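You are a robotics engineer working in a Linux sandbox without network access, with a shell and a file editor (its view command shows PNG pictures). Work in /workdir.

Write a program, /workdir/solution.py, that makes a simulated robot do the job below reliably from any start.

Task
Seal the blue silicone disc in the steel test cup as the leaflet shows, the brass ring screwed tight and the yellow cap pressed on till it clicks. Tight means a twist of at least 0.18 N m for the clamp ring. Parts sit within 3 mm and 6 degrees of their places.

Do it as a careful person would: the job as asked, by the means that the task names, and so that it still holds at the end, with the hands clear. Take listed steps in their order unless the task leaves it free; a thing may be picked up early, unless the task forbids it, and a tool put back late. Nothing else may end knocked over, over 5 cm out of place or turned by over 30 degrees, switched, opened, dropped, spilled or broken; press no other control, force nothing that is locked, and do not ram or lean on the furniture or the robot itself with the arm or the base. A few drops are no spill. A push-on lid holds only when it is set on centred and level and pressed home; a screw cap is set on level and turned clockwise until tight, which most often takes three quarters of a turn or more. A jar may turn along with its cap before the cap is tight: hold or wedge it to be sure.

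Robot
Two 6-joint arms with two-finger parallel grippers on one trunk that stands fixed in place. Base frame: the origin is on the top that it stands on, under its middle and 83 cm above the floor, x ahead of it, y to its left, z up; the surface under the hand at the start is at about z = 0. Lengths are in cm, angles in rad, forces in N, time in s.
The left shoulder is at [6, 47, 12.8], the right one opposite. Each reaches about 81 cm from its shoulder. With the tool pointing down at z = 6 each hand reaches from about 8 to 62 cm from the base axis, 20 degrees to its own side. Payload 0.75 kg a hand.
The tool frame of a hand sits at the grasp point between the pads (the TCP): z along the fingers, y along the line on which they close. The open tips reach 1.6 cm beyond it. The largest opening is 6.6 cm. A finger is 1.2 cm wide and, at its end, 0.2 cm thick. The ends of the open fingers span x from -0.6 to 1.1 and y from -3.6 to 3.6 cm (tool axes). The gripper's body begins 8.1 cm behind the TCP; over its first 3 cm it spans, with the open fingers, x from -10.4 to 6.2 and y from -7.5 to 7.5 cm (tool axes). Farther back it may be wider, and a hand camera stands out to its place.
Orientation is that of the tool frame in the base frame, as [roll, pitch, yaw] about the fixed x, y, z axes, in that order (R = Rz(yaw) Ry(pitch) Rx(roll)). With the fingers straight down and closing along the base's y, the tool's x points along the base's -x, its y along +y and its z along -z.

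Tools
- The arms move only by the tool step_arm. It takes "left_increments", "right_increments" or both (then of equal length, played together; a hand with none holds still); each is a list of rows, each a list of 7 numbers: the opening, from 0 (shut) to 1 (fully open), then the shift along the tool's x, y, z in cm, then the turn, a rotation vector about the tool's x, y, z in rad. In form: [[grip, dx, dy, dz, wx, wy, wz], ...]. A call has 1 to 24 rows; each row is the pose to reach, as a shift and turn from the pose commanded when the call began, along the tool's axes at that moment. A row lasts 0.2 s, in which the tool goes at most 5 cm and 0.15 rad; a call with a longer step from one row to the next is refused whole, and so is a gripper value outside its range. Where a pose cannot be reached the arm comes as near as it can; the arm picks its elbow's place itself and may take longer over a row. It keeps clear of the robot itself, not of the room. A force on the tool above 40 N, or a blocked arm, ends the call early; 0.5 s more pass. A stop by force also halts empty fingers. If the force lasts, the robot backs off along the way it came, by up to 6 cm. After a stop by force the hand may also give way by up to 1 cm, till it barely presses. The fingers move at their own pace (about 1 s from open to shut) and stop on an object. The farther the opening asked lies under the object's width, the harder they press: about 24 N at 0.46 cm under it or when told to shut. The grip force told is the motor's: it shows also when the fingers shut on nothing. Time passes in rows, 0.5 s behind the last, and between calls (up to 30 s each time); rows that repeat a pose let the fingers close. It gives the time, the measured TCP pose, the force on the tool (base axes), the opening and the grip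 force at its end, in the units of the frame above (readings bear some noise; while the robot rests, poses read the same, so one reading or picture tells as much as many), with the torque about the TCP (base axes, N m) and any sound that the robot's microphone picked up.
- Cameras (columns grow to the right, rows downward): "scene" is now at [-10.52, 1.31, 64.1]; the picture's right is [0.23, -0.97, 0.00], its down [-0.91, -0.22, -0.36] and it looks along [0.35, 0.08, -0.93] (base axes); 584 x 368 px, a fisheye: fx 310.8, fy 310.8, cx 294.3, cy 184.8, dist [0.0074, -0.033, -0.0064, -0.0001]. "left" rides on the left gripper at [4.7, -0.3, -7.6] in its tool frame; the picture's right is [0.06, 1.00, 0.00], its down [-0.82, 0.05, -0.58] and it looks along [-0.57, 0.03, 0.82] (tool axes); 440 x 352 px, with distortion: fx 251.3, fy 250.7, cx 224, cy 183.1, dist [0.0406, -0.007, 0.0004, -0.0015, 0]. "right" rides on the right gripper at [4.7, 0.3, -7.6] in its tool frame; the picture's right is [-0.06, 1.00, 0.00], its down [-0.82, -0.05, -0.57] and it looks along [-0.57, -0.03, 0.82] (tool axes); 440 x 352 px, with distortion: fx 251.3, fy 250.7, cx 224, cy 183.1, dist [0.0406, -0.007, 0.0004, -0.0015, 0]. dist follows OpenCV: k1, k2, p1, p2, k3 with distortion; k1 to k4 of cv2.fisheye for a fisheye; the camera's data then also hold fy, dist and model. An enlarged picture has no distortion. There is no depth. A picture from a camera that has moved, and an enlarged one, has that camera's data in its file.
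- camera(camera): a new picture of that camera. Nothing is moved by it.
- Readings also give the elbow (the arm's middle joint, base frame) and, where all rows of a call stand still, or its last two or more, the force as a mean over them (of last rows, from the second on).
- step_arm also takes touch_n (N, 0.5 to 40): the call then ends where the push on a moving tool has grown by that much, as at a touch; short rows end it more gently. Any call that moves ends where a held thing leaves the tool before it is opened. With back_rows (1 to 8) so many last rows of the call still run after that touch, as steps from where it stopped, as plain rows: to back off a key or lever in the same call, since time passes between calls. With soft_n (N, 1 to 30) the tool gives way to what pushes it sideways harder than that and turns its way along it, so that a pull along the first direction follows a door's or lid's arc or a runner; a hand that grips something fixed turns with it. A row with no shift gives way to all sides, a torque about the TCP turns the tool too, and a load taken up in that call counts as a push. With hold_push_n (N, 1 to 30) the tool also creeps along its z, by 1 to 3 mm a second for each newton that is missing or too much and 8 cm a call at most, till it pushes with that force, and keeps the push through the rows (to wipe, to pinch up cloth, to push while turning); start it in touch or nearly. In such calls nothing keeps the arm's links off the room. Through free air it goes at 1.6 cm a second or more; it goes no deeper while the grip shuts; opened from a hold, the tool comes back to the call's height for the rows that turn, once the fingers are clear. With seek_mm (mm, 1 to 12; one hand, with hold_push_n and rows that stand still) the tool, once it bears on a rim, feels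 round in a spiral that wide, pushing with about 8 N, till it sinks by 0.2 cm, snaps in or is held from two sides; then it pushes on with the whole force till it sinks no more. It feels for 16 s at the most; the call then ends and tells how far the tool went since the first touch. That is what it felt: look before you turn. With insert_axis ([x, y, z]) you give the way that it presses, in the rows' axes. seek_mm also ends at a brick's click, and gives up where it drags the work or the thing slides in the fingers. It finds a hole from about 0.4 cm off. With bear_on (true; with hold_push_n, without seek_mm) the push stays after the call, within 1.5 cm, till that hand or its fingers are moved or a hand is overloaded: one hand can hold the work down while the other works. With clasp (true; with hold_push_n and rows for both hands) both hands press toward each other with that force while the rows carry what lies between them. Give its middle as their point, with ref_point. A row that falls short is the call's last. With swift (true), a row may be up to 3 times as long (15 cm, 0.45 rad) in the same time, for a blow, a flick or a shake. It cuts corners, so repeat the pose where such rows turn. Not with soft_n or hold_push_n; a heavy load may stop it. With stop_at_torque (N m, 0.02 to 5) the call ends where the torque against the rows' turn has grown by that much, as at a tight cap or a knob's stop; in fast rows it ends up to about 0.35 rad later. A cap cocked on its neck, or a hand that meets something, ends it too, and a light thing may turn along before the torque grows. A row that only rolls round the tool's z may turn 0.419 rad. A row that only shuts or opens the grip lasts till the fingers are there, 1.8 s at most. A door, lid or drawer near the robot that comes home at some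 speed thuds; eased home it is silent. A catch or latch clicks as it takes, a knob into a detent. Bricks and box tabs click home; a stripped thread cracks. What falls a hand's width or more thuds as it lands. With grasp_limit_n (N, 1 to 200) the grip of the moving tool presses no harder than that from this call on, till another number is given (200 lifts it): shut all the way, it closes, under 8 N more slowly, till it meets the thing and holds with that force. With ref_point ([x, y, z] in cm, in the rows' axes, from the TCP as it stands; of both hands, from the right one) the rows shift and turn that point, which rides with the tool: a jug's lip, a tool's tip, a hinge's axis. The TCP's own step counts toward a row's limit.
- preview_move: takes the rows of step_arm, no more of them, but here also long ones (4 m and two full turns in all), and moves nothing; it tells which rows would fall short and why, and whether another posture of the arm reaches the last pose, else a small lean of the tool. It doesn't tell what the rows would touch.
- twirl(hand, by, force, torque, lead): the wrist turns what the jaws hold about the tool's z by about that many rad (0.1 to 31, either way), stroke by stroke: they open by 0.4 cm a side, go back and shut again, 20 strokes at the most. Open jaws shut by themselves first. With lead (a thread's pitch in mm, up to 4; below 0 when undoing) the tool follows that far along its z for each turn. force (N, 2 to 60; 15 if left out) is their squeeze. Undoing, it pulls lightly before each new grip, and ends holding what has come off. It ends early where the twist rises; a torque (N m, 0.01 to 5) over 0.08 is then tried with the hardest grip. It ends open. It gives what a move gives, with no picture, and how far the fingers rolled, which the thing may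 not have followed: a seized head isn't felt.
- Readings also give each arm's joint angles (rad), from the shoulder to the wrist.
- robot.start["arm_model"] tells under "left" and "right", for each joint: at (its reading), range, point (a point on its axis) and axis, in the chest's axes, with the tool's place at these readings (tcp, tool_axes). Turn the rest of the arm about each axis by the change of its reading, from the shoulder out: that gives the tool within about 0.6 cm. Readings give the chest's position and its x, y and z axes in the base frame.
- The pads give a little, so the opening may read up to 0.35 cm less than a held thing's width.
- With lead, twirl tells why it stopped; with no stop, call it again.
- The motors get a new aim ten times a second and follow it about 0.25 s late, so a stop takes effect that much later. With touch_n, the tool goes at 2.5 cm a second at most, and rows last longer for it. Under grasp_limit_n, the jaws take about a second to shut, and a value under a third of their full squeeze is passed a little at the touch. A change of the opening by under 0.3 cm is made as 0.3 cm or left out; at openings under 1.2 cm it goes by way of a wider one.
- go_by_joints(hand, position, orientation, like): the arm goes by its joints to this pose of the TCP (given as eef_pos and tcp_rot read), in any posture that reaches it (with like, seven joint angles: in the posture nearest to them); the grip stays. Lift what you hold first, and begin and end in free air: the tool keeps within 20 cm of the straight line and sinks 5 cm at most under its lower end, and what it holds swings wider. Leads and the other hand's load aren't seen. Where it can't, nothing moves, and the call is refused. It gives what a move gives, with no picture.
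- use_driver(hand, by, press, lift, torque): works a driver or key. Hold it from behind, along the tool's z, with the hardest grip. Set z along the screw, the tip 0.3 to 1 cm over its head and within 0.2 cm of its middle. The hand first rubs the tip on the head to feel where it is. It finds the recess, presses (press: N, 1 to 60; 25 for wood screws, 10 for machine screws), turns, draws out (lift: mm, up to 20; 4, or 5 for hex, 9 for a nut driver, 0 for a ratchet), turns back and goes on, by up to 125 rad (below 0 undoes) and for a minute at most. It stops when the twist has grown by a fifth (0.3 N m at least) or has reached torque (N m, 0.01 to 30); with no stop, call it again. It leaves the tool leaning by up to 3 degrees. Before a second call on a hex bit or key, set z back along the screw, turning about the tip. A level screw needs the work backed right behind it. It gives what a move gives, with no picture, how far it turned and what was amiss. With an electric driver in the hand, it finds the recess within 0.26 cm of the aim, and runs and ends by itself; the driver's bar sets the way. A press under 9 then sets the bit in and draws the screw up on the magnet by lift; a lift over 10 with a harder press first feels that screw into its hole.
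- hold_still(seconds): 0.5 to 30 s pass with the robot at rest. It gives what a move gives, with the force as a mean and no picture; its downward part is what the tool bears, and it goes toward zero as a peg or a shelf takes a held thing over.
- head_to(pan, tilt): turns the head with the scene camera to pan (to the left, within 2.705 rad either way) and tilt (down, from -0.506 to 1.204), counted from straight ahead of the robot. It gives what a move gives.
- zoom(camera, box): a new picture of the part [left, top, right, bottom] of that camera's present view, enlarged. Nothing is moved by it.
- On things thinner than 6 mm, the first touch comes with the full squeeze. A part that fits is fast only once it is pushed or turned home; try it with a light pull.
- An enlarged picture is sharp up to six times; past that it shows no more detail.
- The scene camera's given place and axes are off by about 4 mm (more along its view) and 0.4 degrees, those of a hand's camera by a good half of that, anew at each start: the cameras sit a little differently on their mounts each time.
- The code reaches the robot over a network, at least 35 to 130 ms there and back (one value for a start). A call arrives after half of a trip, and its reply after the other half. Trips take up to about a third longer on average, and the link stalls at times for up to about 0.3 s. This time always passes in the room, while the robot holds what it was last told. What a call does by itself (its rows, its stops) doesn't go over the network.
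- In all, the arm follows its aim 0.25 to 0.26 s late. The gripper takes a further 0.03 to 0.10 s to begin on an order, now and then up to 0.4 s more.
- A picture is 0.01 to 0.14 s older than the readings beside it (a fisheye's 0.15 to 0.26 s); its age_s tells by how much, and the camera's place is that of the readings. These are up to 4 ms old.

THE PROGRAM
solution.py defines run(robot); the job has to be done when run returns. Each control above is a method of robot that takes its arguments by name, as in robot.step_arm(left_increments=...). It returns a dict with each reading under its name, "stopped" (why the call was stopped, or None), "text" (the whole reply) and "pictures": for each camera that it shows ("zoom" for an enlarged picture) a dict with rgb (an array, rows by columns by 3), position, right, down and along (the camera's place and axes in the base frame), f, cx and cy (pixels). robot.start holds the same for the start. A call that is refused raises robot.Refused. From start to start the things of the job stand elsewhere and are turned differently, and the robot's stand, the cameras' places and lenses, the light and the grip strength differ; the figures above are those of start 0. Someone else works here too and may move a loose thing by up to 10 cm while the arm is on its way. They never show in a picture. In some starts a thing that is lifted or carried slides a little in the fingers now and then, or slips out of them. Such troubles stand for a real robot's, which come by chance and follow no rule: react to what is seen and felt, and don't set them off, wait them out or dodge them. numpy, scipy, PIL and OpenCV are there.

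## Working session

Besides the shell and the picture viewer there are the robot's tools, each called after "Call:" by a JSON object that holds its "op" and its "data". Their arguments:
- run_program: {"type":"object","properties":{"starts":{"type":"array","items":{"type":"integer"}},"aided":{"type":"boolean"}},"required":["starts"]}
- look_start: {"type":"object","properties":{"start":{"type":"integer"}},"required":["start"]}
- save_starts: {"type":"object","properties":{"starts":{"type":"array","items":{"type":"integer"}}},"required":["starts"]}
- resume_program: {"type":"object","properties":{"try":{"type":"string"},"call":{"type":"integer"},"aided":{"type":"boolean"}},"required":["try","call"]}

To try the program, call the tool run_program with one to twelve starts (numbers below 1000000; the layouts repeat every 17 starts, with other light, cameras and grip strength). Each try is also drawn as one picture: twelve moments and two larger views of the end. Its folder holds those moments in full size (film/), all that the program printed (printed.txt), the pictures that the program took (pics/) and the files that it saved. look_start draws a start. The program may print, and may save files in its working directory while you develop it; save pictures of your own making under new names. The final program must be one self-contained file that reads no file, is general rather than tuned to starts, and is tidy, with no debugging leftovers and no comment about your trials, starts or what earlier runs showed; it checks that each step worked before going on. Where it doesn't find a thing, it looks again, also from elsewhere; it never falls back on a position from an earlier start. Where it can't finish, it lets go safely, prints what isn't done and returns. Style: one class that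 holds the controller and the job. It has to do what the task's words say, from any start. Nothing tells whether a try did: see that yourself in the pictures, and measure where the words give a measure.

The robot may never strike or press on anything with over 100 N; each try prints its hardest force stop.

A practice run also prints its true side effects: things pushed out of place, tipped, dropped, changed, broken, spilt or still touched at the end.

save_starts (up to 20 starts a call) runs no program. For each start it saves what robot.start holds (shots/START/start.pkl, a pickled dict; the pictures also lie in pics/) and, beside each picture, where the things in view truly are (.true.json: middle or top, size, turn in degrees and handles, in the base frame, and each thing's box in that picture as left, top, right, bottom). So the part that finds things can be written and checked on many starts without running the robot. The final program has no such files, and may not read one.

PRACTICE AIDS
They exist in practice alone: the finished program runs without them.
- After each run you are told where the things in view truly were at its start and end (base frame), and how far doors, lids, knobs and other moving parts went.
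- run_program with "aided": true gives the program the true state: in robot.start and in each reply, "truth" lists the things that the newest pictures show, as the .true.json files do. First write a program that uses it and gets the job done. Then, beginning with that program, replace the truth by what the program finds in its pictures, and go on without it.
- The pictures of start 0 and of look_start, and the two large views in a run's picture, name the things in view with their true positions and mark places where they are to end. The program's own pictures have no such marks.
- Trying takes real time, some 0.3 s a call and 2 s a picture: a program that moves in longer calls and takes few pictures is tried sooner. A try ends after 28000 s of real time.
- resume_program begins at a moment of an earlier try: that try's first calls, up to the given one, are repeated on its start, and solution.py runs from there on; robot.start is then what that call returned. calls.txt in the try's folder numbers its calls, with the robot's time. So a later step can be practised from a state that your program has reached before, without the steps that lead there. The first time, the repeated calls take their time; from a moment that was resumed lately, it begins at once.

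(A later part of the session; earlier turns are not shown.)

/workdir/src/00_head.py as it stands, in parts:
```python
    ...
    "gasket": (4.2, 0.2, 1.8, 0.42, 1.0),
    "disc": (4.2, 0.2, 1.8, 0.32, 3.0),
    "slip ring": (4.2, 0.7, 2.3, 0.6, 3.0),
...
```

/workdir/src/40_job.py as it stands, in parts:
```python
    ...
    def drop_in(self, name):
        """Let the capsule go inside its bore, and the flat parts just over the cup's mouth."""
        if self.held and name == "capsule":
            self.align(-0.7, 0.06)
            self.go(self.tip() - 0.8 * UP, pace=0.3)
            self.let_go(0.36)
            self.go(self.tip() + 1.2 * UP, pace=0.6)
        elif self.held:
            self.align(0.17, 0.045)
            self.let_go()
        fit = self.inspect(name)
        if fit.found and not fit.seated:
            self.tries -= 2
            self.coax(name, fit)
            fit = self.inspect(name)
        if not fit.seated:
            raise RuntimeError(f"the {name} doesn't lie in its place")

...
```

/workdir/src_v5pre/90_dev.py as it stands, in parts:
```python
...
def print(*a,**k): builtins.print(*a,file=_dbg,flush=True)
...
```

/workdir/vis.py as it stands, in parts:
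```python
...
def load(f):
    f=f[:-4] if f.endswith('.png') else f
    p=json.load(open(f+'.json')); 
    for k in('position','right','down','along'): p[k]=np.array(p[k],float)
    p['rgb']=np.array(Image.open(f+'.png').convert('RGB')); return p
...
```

```bash
cd /workdir; sed -i 's/"disc": (4.2, 0.2, 1.8, 0.32, 3.0)/"disc": (4.2, 0.2, 1.8, 0.22, 3.0)/' src/00_head.py; sed -i 's/self.align(0.17, 0.045)/self.align(0.14, 0.045)/' src/40_job.py; cat gp.py tr.py rel.py; for d in runs/059_start{86,88,92,95,96}; do echo $d; grep -n -B7 "SETBACK the gasket is not in" $d/dbg.txt | cut -c1-150 | head -20; done
```

```text
"""gp.py RUNS: each feather lift of a gasket: pinches, force, depth before/after, outcome"""
import sys,glob,re
for r in sys.argv[1:]:
  for d in sorted(glob.glob(f'runs/{r}_start*')):
    L=open(d+'/dbg.txt').read().split('\n'); out=[]
    n=0
    for i,l in enumerate(L):
        m=re.match(r'(\d+)  jaws (\S+) 200.0 -> (\S+) (\S+)',l)
        if m and 3.5<float(m[2])<4.35:
            n+=1
            if 'feel' in L[i+1] and 'gasket' in L[i+2] and 'jaws' not in L[i+2]:
                dep=lambda x:-float(re.search(r'tool \[(.*?)\]',x)[1].split()[2])
                pre=next(x for x in L[i::-1] if 'gasket OK' in x); j=i+2
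                while 'gasket' in L[j+1] and L[j+1].split()[0]==L[j].split()[0]: j+=1
                f2=L[j+1].split()[-1] if 'feel' in L[j+1] else '-'
                rest=L[j+1:j+12]; res='lift'
                nxt=[x for x in rest if 'feel' not in x]
                for k,x in enumerate(nxt[:8]):
                    if 'DROP' in x: res='forced'; break
                    if 'SETBACK' in x: res='LOST'; break
                    if ' cup ' in x: res='ok%.2f'%dep(nxt[k-1]); break
                    if 'jaws' in x: break
                out.append(f"{n}x {L[i+1].split()[-1]}/{f2} {dep(pre):.2f}>{dep(L[j]):.2f} {res}"); n=0
    print(d[5:].replace('_start','/'),' | '.join(out))
"""tr.py RUNDIR a b names: truth changes"""
import pickle,sys
L=pickle.load(open('runs/'+sys.argv[1]+'/log.pkl','rb')); last=None
for e in L[int(sys.argv[2]):int(sys.argv[3])]:
    T=e['r'].get('truth')
    if T:
        s=[(t['name'][-6:],t['centre'],t.get('tilt')) for t in T if any(k in t['name'] for k in sys.argv[4:])]
        if s!=last: print(e['n'],str(s).replace("'",'')); last=s
"""state at each release over the cup and what inspect then said"""
import sys,glob,re,pickle,numpy as np
rows=[]
for r in sys.argv[1:]:
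  for d in sorted(glob.glob(f'runs/{r}_start*')):
    I=pickle.load(open(d+'/idents.pkl','rb')); T=open(d+'/dbg.txt').read().split('\n')
    for i,l in enumerate(T):
        if l.startswith('INSPECT'):
            name=re.match(r'INSPECT \w+ (.*?) (True|False)',l)[1]
            if name not in('gasket','disc','slip ring','capsule'): continue
            n=int(next(x for x in T[i::-1] if x[0].isdigit()).split()[0])
            prev=[k for k in I if k['n']<n]
            if not prev or n-prev[-1]['n']>4: continue
            m=prev[-1]['n']; h=[k for k in prev if k['n']==m and k['name']==name]; c=[k for k in prev if k['n']==m and k['name']=='cup']
            if not h or not c: continue
            h=max(h,key=lambda k:k['fit'].quality)['fit']; c=c[-1]; seat=c['fit'].centre if c['fit'].quality>=.65 and c['fit'].seen>=.15 else c['centre']
            e=h.centre-seat; tool=re.search(r'tool \[(.*?)\]',next(x for x in T if x.startswith('%d '%m) and name in x))[1].split()
            rows.append((d[5:],m,name,np.hypot(*e[:2]),e[2],-float(tool[2]),np.degrees(np.arccos(h.normal[2])),c['fit'].quality,l.split()[1],sum(k['name']=='cup' and m-25<k['n']<=m for k in I)))
for name in ('gasket','disc','slip ring'):
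    A=np.array([r[3:8]+(r[9],) for r in rows if r[2]==name]); print(name,len(A))
    for k,w in enumerate(('miss','top above rim','depth','tilt','cup q','looks')): print('    ',w,np.percentile(A[:,k],[0,10,50,90,100]).round(2))
for r in rows:
    if r[8]=='False' or '81' in r[0]: print(r[0],r[1],r[2],np.round(r[3:8],2),r[8])
runs/059_start86
43-83  feel 0.53
44-85 120s gasket OK q0.79 s0.83 tool [-0.06  0.01 -0.24] tilt [0.6 1. ] at [28.7  16.23  2.03] d [-0.03  0.01 -0.19]
45-88  feel 0.50
46-93 132s gasket OK q0.79 s0.84 tool [-0.02  0.01 -0.14] tilt [1.6 1.1] at [21.94 -5.72  5.33] d [-0.04  0.   -0.1 ]
47-93 132s cup OK q0.93 s0.40 tool [-0.33  0.07  1.08] tilt [0. 0.] at [22.24 -5.64  4.11] d [-0.    0.01  0.01]
48-103 146s gasket OK q0.56 s0.87 tool [ 0.02 -0.1   0.11] tilt [3.8 1. ] at [22.17 -5.64  4.23] d [-0.05 -0.11 -0.25]
49-103 146s gasket OK q0.73 s0.88 tool [-0.01 -0.1   0.24] tilt [2.1 0. ] at [22.2  -5.63  4.11] d [-0.01 -0.1  -0.37]
50:SETBACK the gasket is not in the fingers @103
--
113-231  feel 0.53
114-233 330s gasket OK q0.87 s0.84 tool [ 0.12  0.01 -0.36] tilt [-0.2  0.1] at [22.16 24.94  2.19] d [-0.01  0.01 -0.02]
115-236  feel 0.80
116-241 343s gasket OK q0.79 s0.84 tool [ 0.13  0.01 -0.37] tilt [-0.4  0.1] at [22.15 -5.53  5.98] d [-0.01  0.    0.01]
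117-241 343s cup OK q0.93 s0.54 tool [ 0.04 -0.09  1.52] tilt [-0.1  0. ] at [22.25 -5.62  4.08] d [ 0.01 -0.01 -0.05]
118-251 356s gasket OK q0.62 s0.85 tool [ 0.41 -0.03 -0.37] tilt [-0.6  0.1] at [21.97 -5.65  4.86] d [-0.28 -0.03  0.  ]
119-254  feel 0.03
120:SETBACK the gasket is not in the fingers @254
runs/059_start88
85-201 276s gasket OK q0.81 s0.83 tool [-0.05  0.01 -0.38] tilt [1.9 0.4] at [22.12 17.47  2.22] d [-0.01  0.01 -0.08]
86-204  feel 0.67
87-209 288s gasket OK q0.77 s0.84 tool [-0.02  0.   -0.42] tilt [ 1.1 -0.1] at [18.74 -2.88  6.38] d [-0.02 -0.01  0.03]
88-209 288s cup OK q0.93 s0.57 tool [-0.02 -0.04  1.3 ] tilt [-0.1  0. ] at [18.74 -2.92  4.67] d [-0.01  0.   -0.02]
89-219 301s gasket OK q0.50 s0.85 tool [ 0.31  0.18 -0.51] tilt [-1.9 -0.7] at [18.46 -2.92  5.35] d [-0.34  0.18  0.09]
90-219 301s gasket OK q0.72 s0.91 tool [0.11 0.19 0.11] tilt [2.3 0.2] at [18.67 -2.91  4.72] d [-0.13  0.18 -0.53]
91-222  feel 0.03
92:SETBACK the gasket is not in the fingers @222
runs/059_start92
82-198  feel 0.93
83-200 256s gasket OK q0.77 s0.86 tool [-0.32  0.01 -0.24] tilt [0.5 1.4] at [23.72 22.75  2.04] d [ 0.17  0.01 -0.17]
84-203  feel 0.53
85-206  feel 0.43
86-211 271s gasket NO q0.10 s0.88 tool [-0.13 -0.12 -0.18] tilt [-0.5  1.6] at [24.55 -4.61  5.77] d [-0.19 -0.12 -0.07]
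87-211 271s gasket OK q0.66 s0.87 tool [0.22 0.01 0.02] tilt [1.9 0.3] at [24.2  -4.48  5.57] d [-0.54  0.01 -0.27]
88-214  feel 0.07
89:SETBACK the gasket is not in the fingers @214
runs/059_start95
57-121 162s gasket OK q0.75 s0.84 tool [-0.01  0.02 -0.38] tilt [0.5 0.8] at [29.16 14.94  2.02] d [ 0.02  0.02 -0.02]
58-124  feel 0.50
59-129 174s gasket OK q0.77 s0.84 tool [ 0.01  0.01 -0.4 ] tilt [-0.4  0.5] at [19.5  -6.21  5.76] d [-0.03 -0.    0.02]
60-129 174s cup OK q0.92 s0.56 tool [0.06 0.23 1.17] tilt [-0.  0.] at [19.45 -5.99  4.19] d [0.03 0.04 0.02]
61-139 188s gasket OK q0.51 s0.86 tool [ 0.09  0.02 -0.09] tilt [3.9 0.2] at [19.36 -6.01  4.31] d [-0.08  0.01 -0.31]
62-139 188s gasket OK q0.73 s0.86 tool [0.06 0.04 0.03] tilt [2.4 0. ] at [19.39 -6.    4.19] d [-0.05  0.03 -0.43]
63-142  feel 0.03
64:SETBACK the gasket is not in the fingers @142
runs/059_start96
43-97 133s gasket OK q0.76 s0.83 tool [-0.1   0.01 -0.4 ] tilt [1.5 1.2] at [27.87  4.05  2.02] d [ 0.02  0.01 -0.05]
44-100  feel 0.53
45-105 144s gasket OK q0.78 s0.83 tool [-0.08  0.   -0.4 ] tilt [0.3 0.7] at [18.55 -5.04  5.79] d [-0.02 -0.    0.01]
46-105 144s cup OK q0.95 s0.58 tool [ 0.07 -0.07  1.24] tilt [-0.  -0.1] at [18.41 -5.1   4.15] d [ 0.02 -0.01 -0.01]
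47-115 156s gasket OK q0.50 s0.84 tool [ 0.11  0.1  -0.32] tilt [2.5 1.3] at [18.21 -5.08  4.94] d [-0.19  0.1  -0.08]
48-115 156s gasket OK q0.75 s0.93 tool [-0.04  0.09  0.39] tilt [ 2.5 -0.3] at [18.36 -5.09  4.23] d [-0.04  0.09 -0.79]
49-118  feel 0.07
50:SETBACK the gasket is not in the fingers @118
```

```bash
cd /workdir; cat > lost.py <<'E'
import pickle,sys,numpy as np
np.set_printoptions(suppress=True,precision=2)
for d,a,b in [('059_start86',93,104),('059_start86',241,252),('059_start88',209,220),('059_start95',129,140),('059_start96',105,116)]:
    L=pickle.load(open('runs/'+d+'/log.pkl','rb')); print(d)
    h='left'
    for e in L[a:b]:
        r=e['r']
        if 'left_eef_pos' not in r: continue
        h='left' if r['left_opening']<5 else 'right'
        print('  ',e['n'],e['name'][:4],len(e['kw'].get(h+'_increments',[])),r[h+'_eef_pos'],r[h+'_force'],r[h+'_opening'],r[h+'_finger_force'],[(t['centre'],t.get('tilt')) for t in r.get('truth') or [] if 'gasket' in t['name'] and t['centre'][2]>2.5])
E
python3 lost.py
```

```text
059_start86
   94 step 5 [22.96, -5.64, 6.2] [2.6, -4.9, 0.2] 4.12 0.5 [([23.0, -5.0, 5.0], 2)]
   95 step 4 [22.84, -5.52, 5.96] [-1.8, 6.3, -2.2] 4.12 0.4 [([22.8, -4.9, 4.8], 2)]
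   96 step 4 [22.84, -5.55, 6.03] [-2.1, 7.6, -2.9] 4.12 0.9 [([22.8, -4.9, 4.8], 2)]
   97 step 4 [22.9, -5.73, 5.8] [3.4, -11.3, -0.6] 4.12 0.8 [([22.9, -5.1, 4.6], 2)]
   98 step 4 [22.8, -5.73, 5.82] [2.1, -8.3, -0.1] 4.12 0.8 [([22.8, -5.1, 4.6], 2)]
   99 step 4 [22.79, -5.61, 6.08] [-2.5, 7.3, -1.9] 4.12 0.5 [([22.8, -5.0, 4.9], 2)]
   100 step 4 [22.87, -5.92, 6.14] [-0.4, 2.4, -0.9] 4.12 0.3 [([22.9, -5.3, 4.9], 3)]
   101 step 4 [22.81, -5.73, 5.74] [1.3, -2.0, -2.1] 4.1 0.0 [([22.8, -5.0, 3.4], 0)]
   102 step 4 [22.8, -5.55, 5.94] [-2.7, 7.3, -1.7] 4.1 0.2 [([22.8, -5.0, 3.4], 0)]
059_start86
   242 step 5 [22.98, -5.73, 5.73] [0.1, -0.9, -1.8] 4.12 0.6 [([22.8, -5.1, 4.8], 0), ([22.8, -5.0, 3.4], 0)]
   243 step 4 [22.94, -5.61, 5.73] [-0.5, 0.3, -0.2] 4.12 0.6 [([22.8, -5.0, 3.8], 0), ([22.8, -5.0, 3.4], 0)]
   244 step 4 [22.95, -5.51, 5.83] [-1.2, 3.9, -1.6] 4.1 0.0 [([22.8, -5.0, 3.8], 0), ([22.8, -5.0, 3.4], 0)]
   245 step 4 [22.99, -5.6, 5.93] [-2.5, 8.6, -1.3] 4.1 0.1 [([22.8, -5.0, 3.8], 0), ([22.8, -5.0, 3.4], 0)]
   246 step 4 [23.0, -5.65, 5.95] [1.3, -4.9, 0.7] 4.1 0.1 [([22.8, -5.0, 3.8], 0), ([22.8, -5.0, 3.4], 0)]
   247 step 4 [23.03, -5.64, 5.77] [1.9, -5.2, 0.5] 4.1 0.0 [([22.8, -5.0, 3.8], 0), ([22.8, -5.0, 3.4], 0)]
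   248 step 4 [23.03, -5.73, 5.72] [2.5, -10.4, 2.7] 4.12 0.5 [([22.8, -5.0, 3.8], 0), ([22.8, -5.0, 3.4], 0)]
   249 step 4 [22.93, -5.43, 5.72] [-2.4, 6.2, -1.9] 4.1 0.0 [([22.8, -5.0, 3.8], 0), ([22.8, -5.0, 3.4], 0)]
   250 step 4 [22.98, -5.62, 6.09] [-2.6, 9.6, -1.7] 4.1 0.0 [([22.8, -5.0, 3.8], 0), ([22.8, -5.0, 3.4], 0)]
059_start88
   210 step 5 [19.32, -3.12, 6.92] [1.2, -3.2, 0.7] 4.19 0.7 [([19.0, -3.0, 5.4], 2), ([19.0, -2.7, 3.4], 0)]
   211 step 4 [19.28, -2.83, 6.31] [-3.8, 8.4, -1.1] 4.19 0.1 [([19.0, -2.7, 3.8], 0), ([19.0, -2.7, 3.4], 0)]
   212 step 4 [19.36, -3.1, 6.58] [1.0, -2.5, 0.7] 4.19 0.1 [([19.0, -2.7, 3.8], 0), ([19.0, -2.7, 3.4], 0)]
   213 step 4 [19.3, -2.99, 6.49] [2.8, -6.8, 1.6] 4.19 0.1 [([19.0, -2.7, 3.8], 0), ([19.0, -2.7, 3.4], 0)]
   214 step 4 [19.3, -2.84, 6.46] [-0.5, 4.5, -1.0] 4.19 0.1 [([19.0, -2.7, 3.8], 0), ([19.0, -2.7, 3.4], 0)]
   215 step 4 [19.36, -3.04, 6.47] [-0.4, -0.4, 0.8] 4.19 0.0 [([19.0, -2.7, 3.8], 0), ([19.0, -2.7, 3.4], 0)]
   216 step 4 [19.3, -3.0, 6.46] [1.0, -5.3, 0.8] 4.19 0.0 [([19.0, -2.7, 3.8], 0), ([19.0, -2.7, 3.4], 0)]
   217 step 4 [19.33, -2.84, 6.46] [-2.2, 7.3, -0.3] 4.19 0.2 [([19.0, -2.7, 3.8], 0), ([19.0, -2.7, 3.4], 0)]
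   218 step 4 [19.37, -3.1, 6.44] [1.3, -5.8, 1.6] 4.19 0.0 [([19.0, -2.7, 3.8], 0), ([19.0, -2.7, 3.4], 0)]
059_start95
   130 step 5 [20.11, -5.9, 6.13] [1.1, -7.4, 0.8] 4.19 0.6 [([19.2, -6.7, 5.1], 1)]
   131 step 4 [19.92, -5.89, 5.9] [-0.9, 4.1, -1.3] 4.19 0.4 [([19.0, -6.7, 4.9], 1)]
   132 step 4 [20.03, -5.96, 5.9] [-2.1, 8.1, -2.5] 4.19 0.2 [([19.1, -6.7, 4.9], 0)]
   133 step 4 [20.03, -6.06, 6.1] [-0.4, 2.0, -0.3] 4.19 0.4 [([19.1, -6.9, 5.1], 0)]
   134 step 4 [20.11, -6.06, 6.02] [0.4, -1.1, 0.4] 4.19 0.9 [([19.1, -6.9, 5.1], 0)]
   135 step 4 [19.95, -5.97, 6.06] [-2.2, 7.3, -1.1] 4.19 0.4 [([19.0, -6.8, 5.1], 1)]
   136 step 4 [20.05, -6.19, 5.97] [0.7, -2.4, 0.1] 4.19 0.0 [([19.1, -7.0, 5.0], 0)]
   137 step 4 [20.18, -6.0, 5.99] [2.4, -10.2, 0.9] 4.16 0.2 [([19.1, -6.8, 3.4], 0)]
   138 step 4 [20.05, -6.05, 5.82] [3.5, -12.0, 0.1] 4.16 0.0 [([19.1, -6.8, 3.4], 0)]
059_start96
   106 step 5 [18.88, -5.23, 6.46] [-0.8, -0.7, -0.3] 4.18 0.0 [([18.7, -5.1, 5.5], 2)]
   107 step 4 [18.93, -5.06, 5.96] [1.2, -0.5, -0.2] 4.18 0.2 [([18.7, -5.0, 5.0], 2)]
   108 step 4 [19.02, -5.29, 5.98] [0.3, -3.8, -0.7] 4.18 0.1 [([18.8, -5.2, 5.0], 2)]
   109 step 4 [18.89, -5.02, 5.96] [0.7, -0.1, -1.3] 4.18 0.4 [([18.7, -4.9, 5.0], 2)]
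   110 step 4 [18.89, -5.03, 5.98] [-1.4, 3.4, -1.6] 4.18 0.2 [([18.7, -4.9, 5.0], 2)]
   111 step 4 [19.05, -5.16, 6.03] [1.0, -3.0, -0.8] 4.18 0.8 [([18.9, -5.1, 5.0], 1)]
   112 step 4 [18.96, -5.0, 5.8] [0.0, 2.1, -2.1] 4.18 0.0 [([18.8, -5.0, 3.4], 0)]
   113 step 4 [18.85, -4.99, 5.97] [-2.7, 9.9, -1.2] 4.18 0.0 [([18.8, -5.0, 3.4], 0)]
   114 step 4 [18.91, -5.18, 6.22] [-2.1, 8.3, -0.3] 4.18 0.0 [([18.8, -5.0, 3.4], 0)]
```

```bash
cd /workdir; sed -i 's/self.align(0.14, 0.045)/self.align(0.15, 0.045)/' src/40_job.py; ./mk.sh none.py
```

```text
(no output)
```

Call:
{"op": "run_program", "data": {"starts": [97,98,99,100,101,102,103,104,105,106,107,108], "aided": true}}

```text
start 97: the program ran to its end; ended at 759 s after 563 calls; force stops 0; side effects: none; picture: runs/069_start97/film.png
truly, at the start (base frame, cm): test cup middle [26.6, -2.7, 2.2], turned -9.0 degrees; desiccant capsule middle [30.9, 19.7, 1.8], turned -89.0 degrees; flat gasket middle [23.4, 19.7, 1.7], turned -89.0 degrees; silicone disc middle [23.4, 11.7, 1.7], turned -89.0 degrees; flat gasket middle [30.9, 11.7, 1.7], turned -89.0 degrees; slip ring middle [18.1, -16.6, 2.0], turned -106.0 degrees; clamp ring middle [27.9, -27.3, 1.8], turned -119.0 degrees; dust cap middle [18.7, -3.8, 0.6], turned -39.0 degrees; parts board middle [26.4, 15.7, 0.9], turned -89.0 degrees; parts board middle [19.9, -21.3, 0.9], turned -106.0 degrees; table sign middle [54.0, 28.0, 5.5], turned -174.0 degrees; sealed pad case middle [32.2, -42.5, 1.6], turned -86.0 degrees; sealed button tin middle [23.5, -42.5, 1.7], turned -97.0 degrees; parts board middle [27.0, -42.5, 0.4], turned -90.0 degrees; leaflet middle [70.4, -1.5, 13.3], turned -92.0 degrees; wiring chart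 middle [65.0, 42.7, 17.6], turned 180.0 degrees
truly, at the end (base frame, cm): test cup middle [26.5, -2.7, 2.2], turned -29.0 degrees; desiccant capsule middle [26.6, -2.7, 2.0], turned -123.0 degrees; flat gasket middle [26.5, -2.7, 3.4], turned -140.0 degrees; clamp ring middle [26.5, -2.7, 4.6], turned -124.0 degrees; dust cap middle [26.5, -2.7, 5.6], turned -34.0 degrees; sealed button tin middle [23.5, -42.5, 1.7], turned -97.0 degrees; parts board middle [27.0, -42.5, 0.4], turned -90.0 degrees; sealed pad case middle [32.2, -42.5, 1.6], turned -86.0 degrees; parts board middle [19.8, -21.4, 0.9], turned -106.0 degrees; parts board middle [26.3, 16.1, 0.9], turned -90.0 degrees; rubber strip middle [35.0, 60.0, 1.9], turned 180.0 degrees; parts board middle [35.0, 60.5, 0.8], turned 180.0 degrees; table sign middle [54.0, 28.0, 5.5], turned -174.0 degrees
truly, parts that move: sixth island drawer slides from 0 (shut) to 360 (open) mm: 0 at the start, 0 to 0 on the way, 0 at the end

start 98: the program ran to its end; ended at 677 s after 481 calls; force stops 0; side effects: none; picture: runs/069_start98/film.png
truly, at the start (base frame, cm): test cup middle [20.8, 0.0, 2.2], turned 59.0 degrees; desiccant capsule middle [31.0, 20.4, 1.8], turned -94.0 degrees; flat gasket middle [23.5, 21.0, 1.7], turned -94.0 degrees; silicone disc middle [23.0, 13.0, 1.7], turned -94.0 degrees; flat gasket middle [30.4, 12.4, 1.7], turned -94.0 degrees; slip ring middle [23.5, -14.0, 2.0], turned -95.0 degrees; clamp ring middle [28.9, -32.0, 1.2], turned -61.0 degrees; dust cap middle [9.1, -29.7, 0.6], turned -138.0 degrees; parts board middle [26.1, -18.3, 0.9], turned -95.0 degrees; parts board middle [26.2, 16.7, 0.9], turned -94.0 degrees; table sign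 middle [54.0, 28.0, 5.5], turned -174.0 degrees; sealed button tin middle [23.5, -42.5, 1.7], turned -97.0 degrees; sealed pad case middle [32.2, -42.5, 1.6], turned -86.0 degrees; parts board middle [27.0, -42.5, 0.4], turned -90.0 degrees
truly, at the end (base frame, cm): test cup middle [20.8, -0.1, 2.2], turned 48.0 degrees; desiccant capsule middle [20.9, 0.0, 2.0], turned -120.0 degrees; flat gasket middle [20.8, 0.0, 3.4], turned -105.0 degrees; clamp ring middle [20.8, -0.1, 4.6], turned -79.0 degrees; dust cap middle [20.8, -0.1, 5.6], turned -156.0 degrees; sealed button tin middle [23.5, -42.5, 1.7], turned -97.0 degrees; parts board middle [27.0, -42.5, 0.4], turned -90.0 degrees; sealed pad case middle [32.2, -42.5, 1.6], turned -86.0 degrees; parts board middle [26.1, -18.3, 0.9], turned -95.0 degrees; parts board middle [26.2, 16.7, 0.9], turned -94.0 degrees; rubber strip middle [35.0, 60.0, 1.9], turned 180.0 degrees; parts board middle [35.0, 60.5, 0.8], turned 180.0 degrees; table sign middle [54.0, 28.0, 5.5], turned -174.0 degrees
truly, parts that move: sixth island drawer slides from 0 (shut) to 360 (open) mm: 0 at the start, 0 to 0 on the way, 0 at the end

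start 99: the simulator could not run this start; take another

start 100: the program ran to its end; ended at 557 s after 369 calls; force stops 0; side effects: none; picture: runs/069_start100/film.png
truly, at the start (base frame, cm): test cup middle [14.2, 6.0, 2.2], turned -95.0 degrees; desiccant capsule middle [29.1, 24.7, 1.8], turned -95.0 degrees; flat gasket middle [21.6, 25.3, 1.7], turned -95.0 degrees; silicone disc middle [20.9, 17.4, 1.7], turned -95.0 degrees; flat gasket middle [28.3, 16.7, 1.7], turned -95.0 degrees; slip ring middle [19.4, -14.6, 2.0], turned -84.0 degrees; clamp ring middle [39.8, -26.2, 1.2], turned 115.0 degrees; dust cap middle [8.4, -22.5, 0.6], turned 176.0 degrees; parts board middle [24.2, 21.1, 0.9], turned -95.0 degrees; table sign middle [54.0, 28.0, 5.5], turned -174.0 degrees; parts board middle [22.8, -18.3, 0.9], turned -84.0 degrees; wiring chart middle [65.0, 42.7, 17.6], turned 180.0 degrees; rubber strip middle [35.0, 60.0, 1.9], turned 180.0 degrees; parts board middle [35.0, 60.5, 0.8], turned 180.0 degrees; sealed button tin middle [23.5, -42.5, 1.7], turned -97.0 degrees; sealed pad case middle [32.2, -42.5, 1.6], turned -86.0 degrees
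truly, at the end (base frame, cm): test cup middle [17.8, -0.3, 2.2], turned -117.0 degrees; desiccant capsule middle [17.7, -0.3, 2.0], turned -118.0 degrees; flat gasket middle [17.8, -0.2, 3.4], turned -120.0 degrees; clamp ring middle [17.8, -0.3, 4.6], turned 89.0 degrees; dust cap middle [17.8, -0.3, 5.6], turned 175.0 degrees; sealed button tin middle [23.5, -42.5, 1.7], turned -97.0 degrees; parts board middle [27.0, -42.5, 0.4], turned -90.0 degrees; sealed pad case middle [32.2, -42.5, 1.6], turned -86.0 degrees; parts board middle [24.2, 21.1, 0.9], turned -95.0 degrees; parts board middle [22.8, -18.3, 0.9], turned -84.0 degrees; rubber strip middle [35.0, 60.0, 1.9], turned 180.0 degrees; parts board middle [35.0, 60.5, 0.8], turned 180.0 degrees; table sign middle [54.0, 28.0, 5.5], turned -174.0 degrees
truly, parts that move: sixth island drawer slides from 0 (shut) to 360 (open) mm: 0 at the start, 0 to 0 on the way, 0 at the end

start 101: the program ran to its end; ended at 645 s after 448 calls; force stops 0; side effects: none; picture: runs/069_start101/film.png
truly, at the start (base frame, cm): test cup middle [25.5, -4.1, 2.2], turned -111.0 degrees; desiccant capsule middle [29.1, 22.8, 1.8], turned -104.0 degrees; flat gasket middle [21.8, 24.6, 1.7], turned -104.0 degrees; silicone disc middle [19.8, 16.9, 1.7], turned -104.0 degrees; flat gasket middle [27.1, 15.0, 1.7], turned -104.0 degrees; slip ring middle [23.9, -15.6, 2.0], turned -101.0 degrees; clamp ring middle [40.7, -24.4, 1.2], turned -131.0 degrees; dust cap middle [15.0, 0.8, 0.6], turned -89.0 degrees; parts board middle [26.1, -20.1, 0.9], turned -101.0 degrees; parts board middle [23.7, 20.0, 0.9], turned -104.0 degrees; table sign middle [54.0, 28.0, 5.5], turned -174.0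 degrees; sealed pad case middle [32.2, -42.5, 1.6], turned -86.0 degrees; sealed button tin middle [23.5, -42.5, 1.7], turned -97.0 degrees; parts board middle [27.0, -42.5, 0.4], turned -90.0 degrees; leaflet middle [68.5, -3.6, 13.3], turned -98.0 degrees
truly, at the end (base frame, cm): test cup middle [24.7, -3.9, 2.2], turned 74.0 degrees; desiccant capsule middle [24.7, -3.7, 2.0], turned 74.0 degrees; flat gasket middle [24.7, -3.8, 3.4], turned 69.0 degrees; clamp ring middle [24.7, -3.9, 4.6], turned 48.0 degrees; dust cap middle [24.7, -3.9, 5.6], turned -88.0 degrees; sealed button tin middle [23.5, -42.5, 1.7], turned -97.0 degrees; parts board middle [27.0, -42.5, 0.4], turned -90.0 degrees; sealed pad case middle [32.2, -42.5, 1.6], turned -86.0 degrees; parts board middle [26.1, -20.1, 0.9], turned -101.0 degrees; parts board middle [23.7, 20.0, 0.9], turned -104.0 degrees; rubber strip middle [35.0, 60.0, 1.9], turned 180.0 degrees; parts board middle [35.0, 60.5, 0.8], turned 180.0 degrees; table sign middle [54.0, 28.0, 5.5], turned -174.0 degrees

start 102: the program ran to its end; ended at 605 s after 408 calls; force stops 0; side effects: none; picture: runs/069_start102/film.png
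truly, at the start (base frame, cm): test cup middle [2.5, -23.5, 2.2], turned -140.0 degrees; desiccant capsule middle [29.5, 14.4, 1.8], turned -78.0 degrees; flat gasket middle [22.2, 12.9, 1.7], turned -78.0 degrees; silicone disc middle [23.8, 5.1, 1.7], turned -78.0 degrees; flat gasket middle [31.1, 6.6, 1.7], turned -78.0 degrees; slip ring middle [21.6, -14.4, 2.0], turned -89.0 degrees; clamp ring middle [38.6, -27.2, 1.2], turned -127.0 degrees; dust cap middle [11.1, 6.5, 0.6], turned -108.0 degrees; parts board middle [25.9, 9.6, 0.9], turned -78.0 degrees; sealed pad case middle [32.2, -42.5, 1.6], turned -86.0 degrees; sealed button tin middle [23.5, -42.5, 1.7], turned -97.0 degrees; parts board middle [27.0, -42.5, 0.4], turned -90.0 degrees; parts board middle [24.6, -18.3, 0.9], turned -89.0 degrees; leaflet middle [65.9, -7.6, 13.3], turned -106.0 degrees; table sign middle [54.0, 28.0, 5.5], turned -174.0 degrees
truly, at the end (base frame, cm): test cup middle [18.1, -4.7, 2.2], turned -173.0 degrees; desiccant capsule middle [18.1, -4.6, 2.0], turned -110.0 degrees; flat gasket middle [18.0, -4.7, 3.8], turned -112.0 degrees; silicone disc middle [18.0, -4.7, 3.6], turned -112.0 degrees; flat gasket middle [18.1, -4.6, 3.4], turned -113.0 degrees; slip ring middle [18.1, -4.7, 4.2], turned -123.0 degrees; clamp ring middle [18.1, -4.7, 4.6], turned -164.0 degrees; dust cap middle [18.1, -4.7, 5.6], turned -109.0 degrees; sealed button tin middle [23.5, -42.5, 1.7], turned -97.0 degrees; parts board middle [27.0, -42.5, 0.4], turned -90.0 degrees; sealed pad case middle [32.2, -42.5, 1.6], turned -86.0 degrees; parts board middle [24.6, -18.3, 0.9], turned -89.0 degrees; parts board middle [25.9, 9.6, 0.9], turned -78.0 degrees; rubber strip middle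 [35.0, 60.0, 1.9], turned -180.0 degrees; parts board middle [35.0, 60.5, 0.8], turned -180.0 degrees; table sign middle [54.0, 28.0, 5.5], turned -174.0 degrees
truly, parts that move: sixth island drawer slides from 0 (shut) to 360 (open) mm: 0 at the start, 0 to 0 on the way, 0 at the end

start 103: the program ran to its end; ended at 572 s after 386 calls; force stops 0; side effects: none; picture: runs/069_start103/film.png
truly, at the start (base frame, cm): test cup middle [22.9, -5.2, 2.2], turned -177.0 degrees; desiccant capsule middle [30.1, 24.3, 1.8], turned -97.0 degrees; flat gasket middle [22.6, 25.2, 1.7], turned -97.0 degrees; silicone disc middle [21.6, 17.3, 1.7], turned -97.0 degrees; flat gasket middle [29.1, 16.4, 1.7], turned -97.0 degrees; slip ring middle [21.5, -15.6, 2.0], turned -97.0 degrees; clamp ring middle [27.8, -20.3, 2.0], turned -98.0 degrees; dust cap middle [14.8, -29.0, 1.0], turned -149.0 degrees; parts board middle [24.0, -19.9, 0.9], turned -97.0 degrees; parts board middle [25.1, 20.9, 0.9], turned -97.0 degrees; table sign middle [54.0, 28.0, 5.5], turned -174.0 degrees; sealed pad case middle [32.2, -42.5, 1.6], turned -86.0 degrees; sealed button tin middle [23.5, -42.5, 1.7], turned -97.0 degrees; parts board middle [27.0, -42.5, 0.4], turned -90.0 degrees; leaflet middle [67.3, -6.1, 13.3], turned -102.0 degrees
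truly, at the end (base frame, cm): test cup middle [23.1, -5.0, 2.2], turned 148.0 degrees; desiccant capsule middle [23.1, -5.0, 2.0], turned -135.0 degrees; flat gasket middle [23.1, -5.0, 3.4], turned -134.0 degrees; clamp ring middle [23.1, -5.0, 4.6], turned -136.0 degrees; dust cap middle [23.1, -5.0, 5.6], turned 150.0 degrees; sealed button tin middle [23.5, -42.5, 1.7], turned -97.0 degrees; parts board middle [27.0, -42.5, 0.4], turned -90.0 degrees; sealed pad case middle [32.2, -42.5, 1.6], turned -86.0 degrees; parts board middle [25.1, 21.0, 0.9], turned -97.0 degrees; parts board middle [23.9, -20.0, 0.9], turned -97.0 degrees; rubber strip middle [35.0, 60.0, 1.9], turned 180.0 degrees; parts board middle [35.0, 60.5, 0.8], turned 180.0 degrees; table sign middle [54.0, 28.0, 5.5], turned -174.0 degrees
truly, parts that move: sixth island drawer slides from 0 (shut) to 360 (open) mm: 0 at the start, 0 to 0 on the way, 0 at the end; seventh island drawer slides from 0 (shut) to 360 (open) mm: 0 at the start, 0 to 0 on the way, 0 at the end

start 104: the program ran to its end; ended at 610 s after 430 calls; force stops 0; side effects: none; picture: runs/069_start104/film.png
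truly, at the start (base frame, cm): test cup middle [22.3, -0.8, 2.2], turned -104.0 degrees; desiccant capsule middle [31.2, 24.9, 1.8], turned -103.0 degrees; flat gasket middle [23.9, 26.6, 1.7], turned -103.0 degrees; silicone disc middle [22.1, 18.8, 1.7], turned -103.0 degrees; flat gasket middle [29.4, 17.1, 1.7], turned -103.0 degrees; slip ring middle [20.5, -16.6, 2.0], turned -98.0 degrees; clamp ring middle [27.7, -30.7, 1.8], turned 91.0 degrees; dust cap middle [8.0, -9.7, 0.6], turned -115.0 degrees; parts board middle [25.9, 22.0, 0.9], turned -103.0 degrees; parts board middle [22.9, -21.0, 0.9], turned -98.0 degrees; table sign middle [54.0, 28.0, 5.5], turned -174.0 degrees; sealed button tin middle [23.5, -42.5, 1.7], turned -97.0 degrees; sealed pad case middle [32.2, -42.5, 1.6], turned -86.0 degrees; parts board middle [27.0, -42.5, 0.4], turned -90.0 degrees; wiring chart middle [65.0, 42.7, 17.6], turned 180.0 degrees
truly, at the end (base frame, cm): test cup middle [21.6, -0.4, 2.2], turned 80.0 degrees; desiccant capsule middle [21.8, -0.4, 2.0], turned 80.0 degrees; flat gasket middle [21.6, -0.4, 3.4], turned 84.0 degrees; clamp ring middle [21.6, -0.4, 4.6], turned -12.0 degrees; dust cap middle [21.6, -0.4, 5.6], turned -115.0 degrees; sealed button tin middle [23.5, -42.5, 1.7], turned -97.0 degrees; parts board middle [27.0, -42.5, 0.4], turned -90.0 degrees; sealed pad case middle [32.2, -42.5, 1.6], turned -86.0 degrees; parts board middle [25.9, 22.0, 0.9], turned -103.0 degrees; parts board middle [22.9, -21.0, 0.9], turned -98.0 degrees; rubber strip middle [35.0, 60.0, 1.9], turned 180.0 degrees; parts board middle [35.0, 60.5, 0.8], turned 180.0 degrees; table sign middle [54.0, 28.0, 5.5], turned -174.0 degrees
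truly, parts that move: sixth island drawer slides from 0 (shut) to 360 (open) mm: 0 at the start, 0 to 0 on the way, 0 at the end

start 105: the program ran to its end; ended at 685 s after 437 calls; force stops 0; side effects: none; picture: runs/069_start105/film.png
truly, at the start (base frame, cm): test cup middle [11.7, 12.3, 2.2], turned -98.0 degrees; desiccant capsule middle [30.0, 17.7, 1.8], turned -88.0 degrees; flat gasket middle [22.5, 17.5, 1.7], turned -88.0 degrees; silicone disc middle [22.7, 9.5, 1.7], turned -88.0 degrees; flat gasket middle [30.2, 9.7, 1.7], turned -88.0 degrees; slip ring middle [18.0, -15.9, 2.0], turned -100.0 degrees; clamp ring middle [29.6, -29.9, 1.6], turned 29.0 degrees; dust cap middle [10.3, 2.2, 0.6], turned -56.0 degrees; parts board middle [25.6, 13.6, 0.9], turned -88.0 degrees; parts board middle [20.2, -20.4, 0.9], turned -100.0 degrees; table sign middle [54.0, 28.0, 5.5], turned -174.0 degrees; wiring chart middle [65.0, 42.7, 17.6], turned 180.0 degrees; rubber strip middle [35.0, 60.0, 1.9], turned 180.0 degrees; parts board middle [35.0, 60.5, 0.8], turned 180.0 degrees
truly, at the end (base frame, cm): test cup middle [18.6, -2.5, 2.2], turned 43.0 degrees; desiccant capsule middle [18.6, -2.6, 2.0], turned 48.0 degrees; flat gasket middle [18.6, -2.6, 3.8], turned 53.0 degrees; clamp ring middle [18.6, -2.5, 4.6], turned 120.0 degrees; dust cap middle [18.6, -2.5, 5.6], turned -26.0 degrees; sealed button tin middle [23.5, -42.5, 1.7], turned -97.0 degrees; parts board middle [27.0, -42.5, 0.4], turned -90.0 degrees; sealed pad case middle [32.2, -42.5, 1.6], turned -86.0 degrees; parts board middle [20.2, -20.4, 0.9], turned -100.0 degrees; parts board middle [25.6, 13.6, 0.9], turned -88.0 degrees;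 rubber strip middle [35.0, 60.0, 1.9], turned 180.0 degrees; parts board middle [35.0, 60.5, 0.8], turned 180.0 degrees; table sign middle [54.0, 28.0, 5.5], turned -174.0 degrees
truly, parts that move: sixth island drawer slides from 0 (shut) to 360 (open) mm: 0 at the start, 0 to 0 on the way, 0 at the end

start 106: the program ran to its end; ended at 511 s after 342 calls; force stops 0; side effects: none; picture: runs/069_start106/film.png
truly, at the start (base frame, cm): test cup middle [24.9, 4.6, 2.2], turned -5.0 degrees; desiccant capsule middle [28.3, 28.8, 1.8], turned -68.0 degrees; flat gasket middle [21.4, 26.1, 1.7], turned -68.0 degrees; silicone disc middle [24.3, 18.6, 1.7], turned -68.0 degrees; flat gasket middle [31.3, 21.4, 1.7], turned -68.0 degrees; slip ring middle [14.8, -14.3, 2.0], turned -99.0 degrees; clamp ring middle [39.9, -28.8, 1.2], turned 58.0 degrees; dust cap middle [15.0, 2.3, 0.6], turned 91.0 degrees; table sign middle [54.0, 28.0, 5.5], turned -174.0 degrees; parts board middle [25.6, 23.5, 0.9], turned -68.0 degrees; parts board middle [17.2, -18.7, 0.9], turned -99.0 degrees; wiring chart middle [65.0, 42.7, 17.6], turned 180.0 degrees; leaflet middle [67.1, -8.5, 13.3], turned -104.0 degrees; rubber strip middle [35.0, 60.0, 1.9], turned 180.0 degrees; parts board middle [35.0, 60.5, 0.8], turned 180.0 degrees; strip fixture middle [54.0, 58.8, 3.7], turned 180.0 degrees
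truly, at the end (base frame, cm): test cup middle [25.2, 4.4, 2.2], turned -62.0 degrees; flat gasket middle [25.2, 4.4, 3.4], turned -122.0 degrees; clamp ring middle [25.2, 4.4, 4.6], turned -5.0 degrees; dust cap middle [25.2, 4.4, 5.6], turned 92.0 degrees; sealed button tin middle [23.5, -42.5, 1.7], turned -97.0 degrees; parts board middle [27.0, -42.5, 0.4], turned -90.0 degrees; sealed pad case middle [32.2, -42.5, 1.6], turned -86.0 degrees; parts board middle [25.5, 23.5, 0.9], turned -68.0 degrees; parts board middle [17.2, -18.7, 0.9], turned -99.0 degrees; rubber strip middle [35.0, 60.0, 1.9], turned 180.0 degrees; parts board middle [35.0, 60.5, 0.8], turned 180.0 degrees; table sign middle [54.0, 28.0, 5.5], turned -174.0 degrees
truly, parts that move: sixth island drawer slides from 0 (shut) to 360 (open) mm: 0 at the start, 0 to 0 on the way, 0 at the end

start 107: the program ran to its end; ended at 520 s after 355 calls; force stops 0; side effects: none; picture: runs/069_start107/film.png
truly, at the start (base frame, cm): test cup middle [17.4, 2.8, 2.2], turned -23.0 degrees; desiccant capsule middle [28.4, 25.8, 1.8], turned -78.0 degrees; flat gasket middle [21.1, 24.3, 1.7], turned -78.0 degrees; silicone disc middle [22.8, 16.4, 1.7], turned -78.0 degrees; flat gasket middle [30.1, 18.0, 1.7], turned -78.0 degrees; slip ring middle [22.8, -13.9, 2.0], turned -123.0 degrees; clamp ring middle [29.5, -29.3, 1.6], turned 22.0 degrees; dust cap middle [13.7, -24.9, 1.1], turned 28.0 degrees; parts board middle [23.1, -18.9, 0.9], turned -123.0 degrees; parts board middle [24.9, 21.0, 0.9], turned -78.0 degrees; table sign middle [54.0, 28.0, 5.5], turned -174.0 degrees; sealed pad case middle [32.2, -42.5, 1.6], turned -86.0 degrees; parts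 board middle [27.0, -42.5, 0.4], turned -90.0 degrees; sealed button tin middle [23.5, -42.5, 1.7], turned -97.0 degrees
truly, at the end (base frame, cm): test cup middle [17.4, 2.5, 2.2], turned -47.0 degrees; desiccant capsule middle [17.5, 2.5, 2.0], turned -104.0 degrees; flat gasket middle [17.5, 2.6, 3.4], turned -101.0 degrees; clamp ring middle [17.4, 2.5, 4.6], turned 5.0 degrees; dust cap middle [17.4, 2.5, 5.6], turned -33.0 degrees; sealed button tin middle [23.5, -42.5, 1.7], turned -97.0 degrees; parts board middle [27.0, -42.5, 0.4], turned -90.0 degrees; sealed pad case middle [32.2, -42.5, 1.6], turned -86.0 degrees; parts board middle [24.9, 21.0, 0.9], turned -78.0 degrees; parts board middle [23.1, -18.9, 0.9], turned -123.0 degrees; rubber strip middle [35.0, 60.0, 1.9], turned 180.0 degrees; parts board middle [35.0, 60.5, 0.8], turned 180.0 degrees; table sign middle [54.0, 28.0, 5.5], turned -174.0 degrees
truly, parts that move: sixth island drawer slides from 0 (shut) to 360 (open) mm: 0 at the start, 0 to 0 on the way, 0 at the end

start 108: the program ran to its end; ended at 614 s after 401 calls; force stops 0; side effects: none; picture: runs/069_start108/film.png
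truly, at the start (base frame, cm): test cup middle [21.6, -0.3, 2.2], turned 150.0 degrees; desiccant capsule middle [30.0, 21.3, 1.8], turned -77.0 degrees; flat gasket middle [22.7, 19.6, 1.7], turned -77.0 degrees; silicone disc middle [24.5, 11.9, 1.7], turned -77.0 degrees; flat gasket middle [31.8, 13.6, 1.7], turned -77.0 degrees; slip ring middle [16.7, -14.3, 2.0], turned -90.0 degrees; clamp ring middle [33.3, -25.2, 1.2], turned -86.0 degrees; dust cap middle [13.5, -26.2, 1.4], turned -4.0 degrees; parts board middle [19.7, -18.3, 0.9], turned -90.0 degrees; parts board middle [26.5, 16.4, 0.9], turned -77.0 degrees; table sign middle [54.0, 28.0, 5.5], turned -174.0 degrees; sealed pad case middle [32.2, -42.5, 1.6], turned -86.0 degrees; parts board middle [27.0, -42.5, 0.4], turned -90.0 degrees; sealed button tin middle [23.5, -42.5, 1.7], turned -97.0 degrees; leaflet middle [73.7, -2.9, 13.3], turned -97.0 degrees
truly, at the end (base frame, cm): test cup middle [21.0, -0.2, 2.2], turned -54.0 degrees; desiccant capsule middle [21.1, -0.1, 2.0], turned 73.0 degrees; flat gasket middle [21.0, -0.2, 3.8], turned 78.0 degrees; silicone disc middle [21.1, -0.2, 3.6], turned 79.0 degrees; flat gasket middle [21.0, -0.1, 3.4], turned 80.0 degrees; clamp ring middle [21.0, -0.2, 4.6], turned 50.0 degrees; dust cap middle [21.0, -0.2, 5.6], turned -4.0 degrees; sealed button tin middle [23.5, -42.5, 1.7], turned -97.0 degrees; parts board middle [27.0, -42.5, 0.4], turned -90.0 degrees; sealed pad case middle [32.2, -42.5, 1.6], turned -86.0 degrees; parts board middle [19.7, -18.3, 0.9], turned -90.0 degrees; parts board middle [26.4, 16.5, 0.9], turned -77.0 degrees; rubber strip middle [35.0, 60.0, 1.9], turned 180.0 degrees; parts board middle [35.0,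 60.5, 0.8], turned 180.0 degrees; table sign middle [54.0, 28.0, 5.5], turned -174.0 degrees
```

```bash
cd /workdir; python3 res.py 069 2>&1 | cut -c1-170
```

```text
069_start100 caps:2.0 gask:3.4/3.8 disc:3.6 slip:4.2/4.3 clam:4.6/4.7 cap:5.6/5.7 tw [0.28 0.34] n 370
      0 capsule : SETBACK the cup is not where it was seen @10
069_start101 caps:2.0 gask:3.4/3.8 disc:3.6 slip:4.2/4.3 clam:4.6/4.7 cap:5.6/5.7 tw [0.26 0.34] n 449
      38 gasket : SETBACK the gasket is not in the fingers @108
069_start102 caps:2.0 gask:3.4/3.8 disc:3.6 slip:4.2/4.3 clam:4.6/4.7 cap:5.6/5.7 tw [0.23 0.35] n 409
      80 gasket : SETBACK the gasket is not in the fingers @145
069_start103 caps:2.0 gask:3.4/3.8 disc:3.6 slip:4.2/4.3 clam:4.6/4.7 cap:5.6/5.7 tw [0.38 0.43] n 387
      47 gasket : SETBACK the gasket is not in the fingers @113
      156 gasket : SETBACK the gasket is not in the fingers @192
      237 clamp ring : SETBACK the clamp ring is not where it was seen @239
069_start104 caps:2.0 gask:3.4/3.8 disc:3.6 slip:4.2/4.3 clam:4.6/4.7 cap:5.6/5.7 tw [0.26 0.34] n 431
069_start105 caps:2.0 gask:3.4/3.8 disc:3.6 slip:4.2/4.3 clam:4.6/4.7 cap:5.6/5.7 tw [0.29 0.28] n 438
      73 gasket : SETBACK the gasket is not in the fingers @115
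      163 gasket : SETBACK the gasket is not in the fingers @199
      259 clamp ring : SETBACK the clamp ring is not where it was seen @261
069_start106 caps:2.0 gask:3.4/3.8 disc:3.6 slip:4.2/4.3 clam:4.6/4.7 cap:5.6/5.7 tw [0.27 0.26 0.33] n 343
069_start107 caps:2.0 gask:3.4/3.8 disc:3.6 slip:4.2/4.3 clam:4.6/4.7 cap:5.6/5.7 tw [0.3  0.34] n 356
069_start108 caps:2.0 gask:3.4/3.8 disc:3.6 slip:4.2/4.3 clam:4.6/4.7 cap:5.6/5.7 tw [0.23 0.29] n 402
069_start97 caps:2.0 gask:3.4/3.8 disc:3.6 slip:4.2/4.3 clam:4.6/4.7 cap:5.6/5.7 tw [0.34 0.42] n 564
      44 gasket : SETBACK the gasket is not in the fingers @84
      135 gasket : SETBACK the gasket is not in the fingers @312
      318 slip ring : SETBACK stopped in row 8 (right hand): the held thing left the tool; the comma @343
      318 slip ring : SETBACK the slip ring is not in the fingers @347
      318 slip ring : INSPECT False slip ring False [-0.07  0.07 -0.47]
      318 slip ring : SETBACK stopped in row 9 (right hand): the held thing left the tool; the comma @384
      318 slip ring : SETBACK the slip ring is not in the fingers @385
      318 slip ring : INSPECT False slip ring False [-0.06  0.07 -0.5 ]
069_start98 caps:2.0 gask:3.4/3.8 disc:3.6 slip:4.2/4.3 clam:4.6/4.7 cap:5.6/5.7 tw [0.35 0.47] n 482
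```

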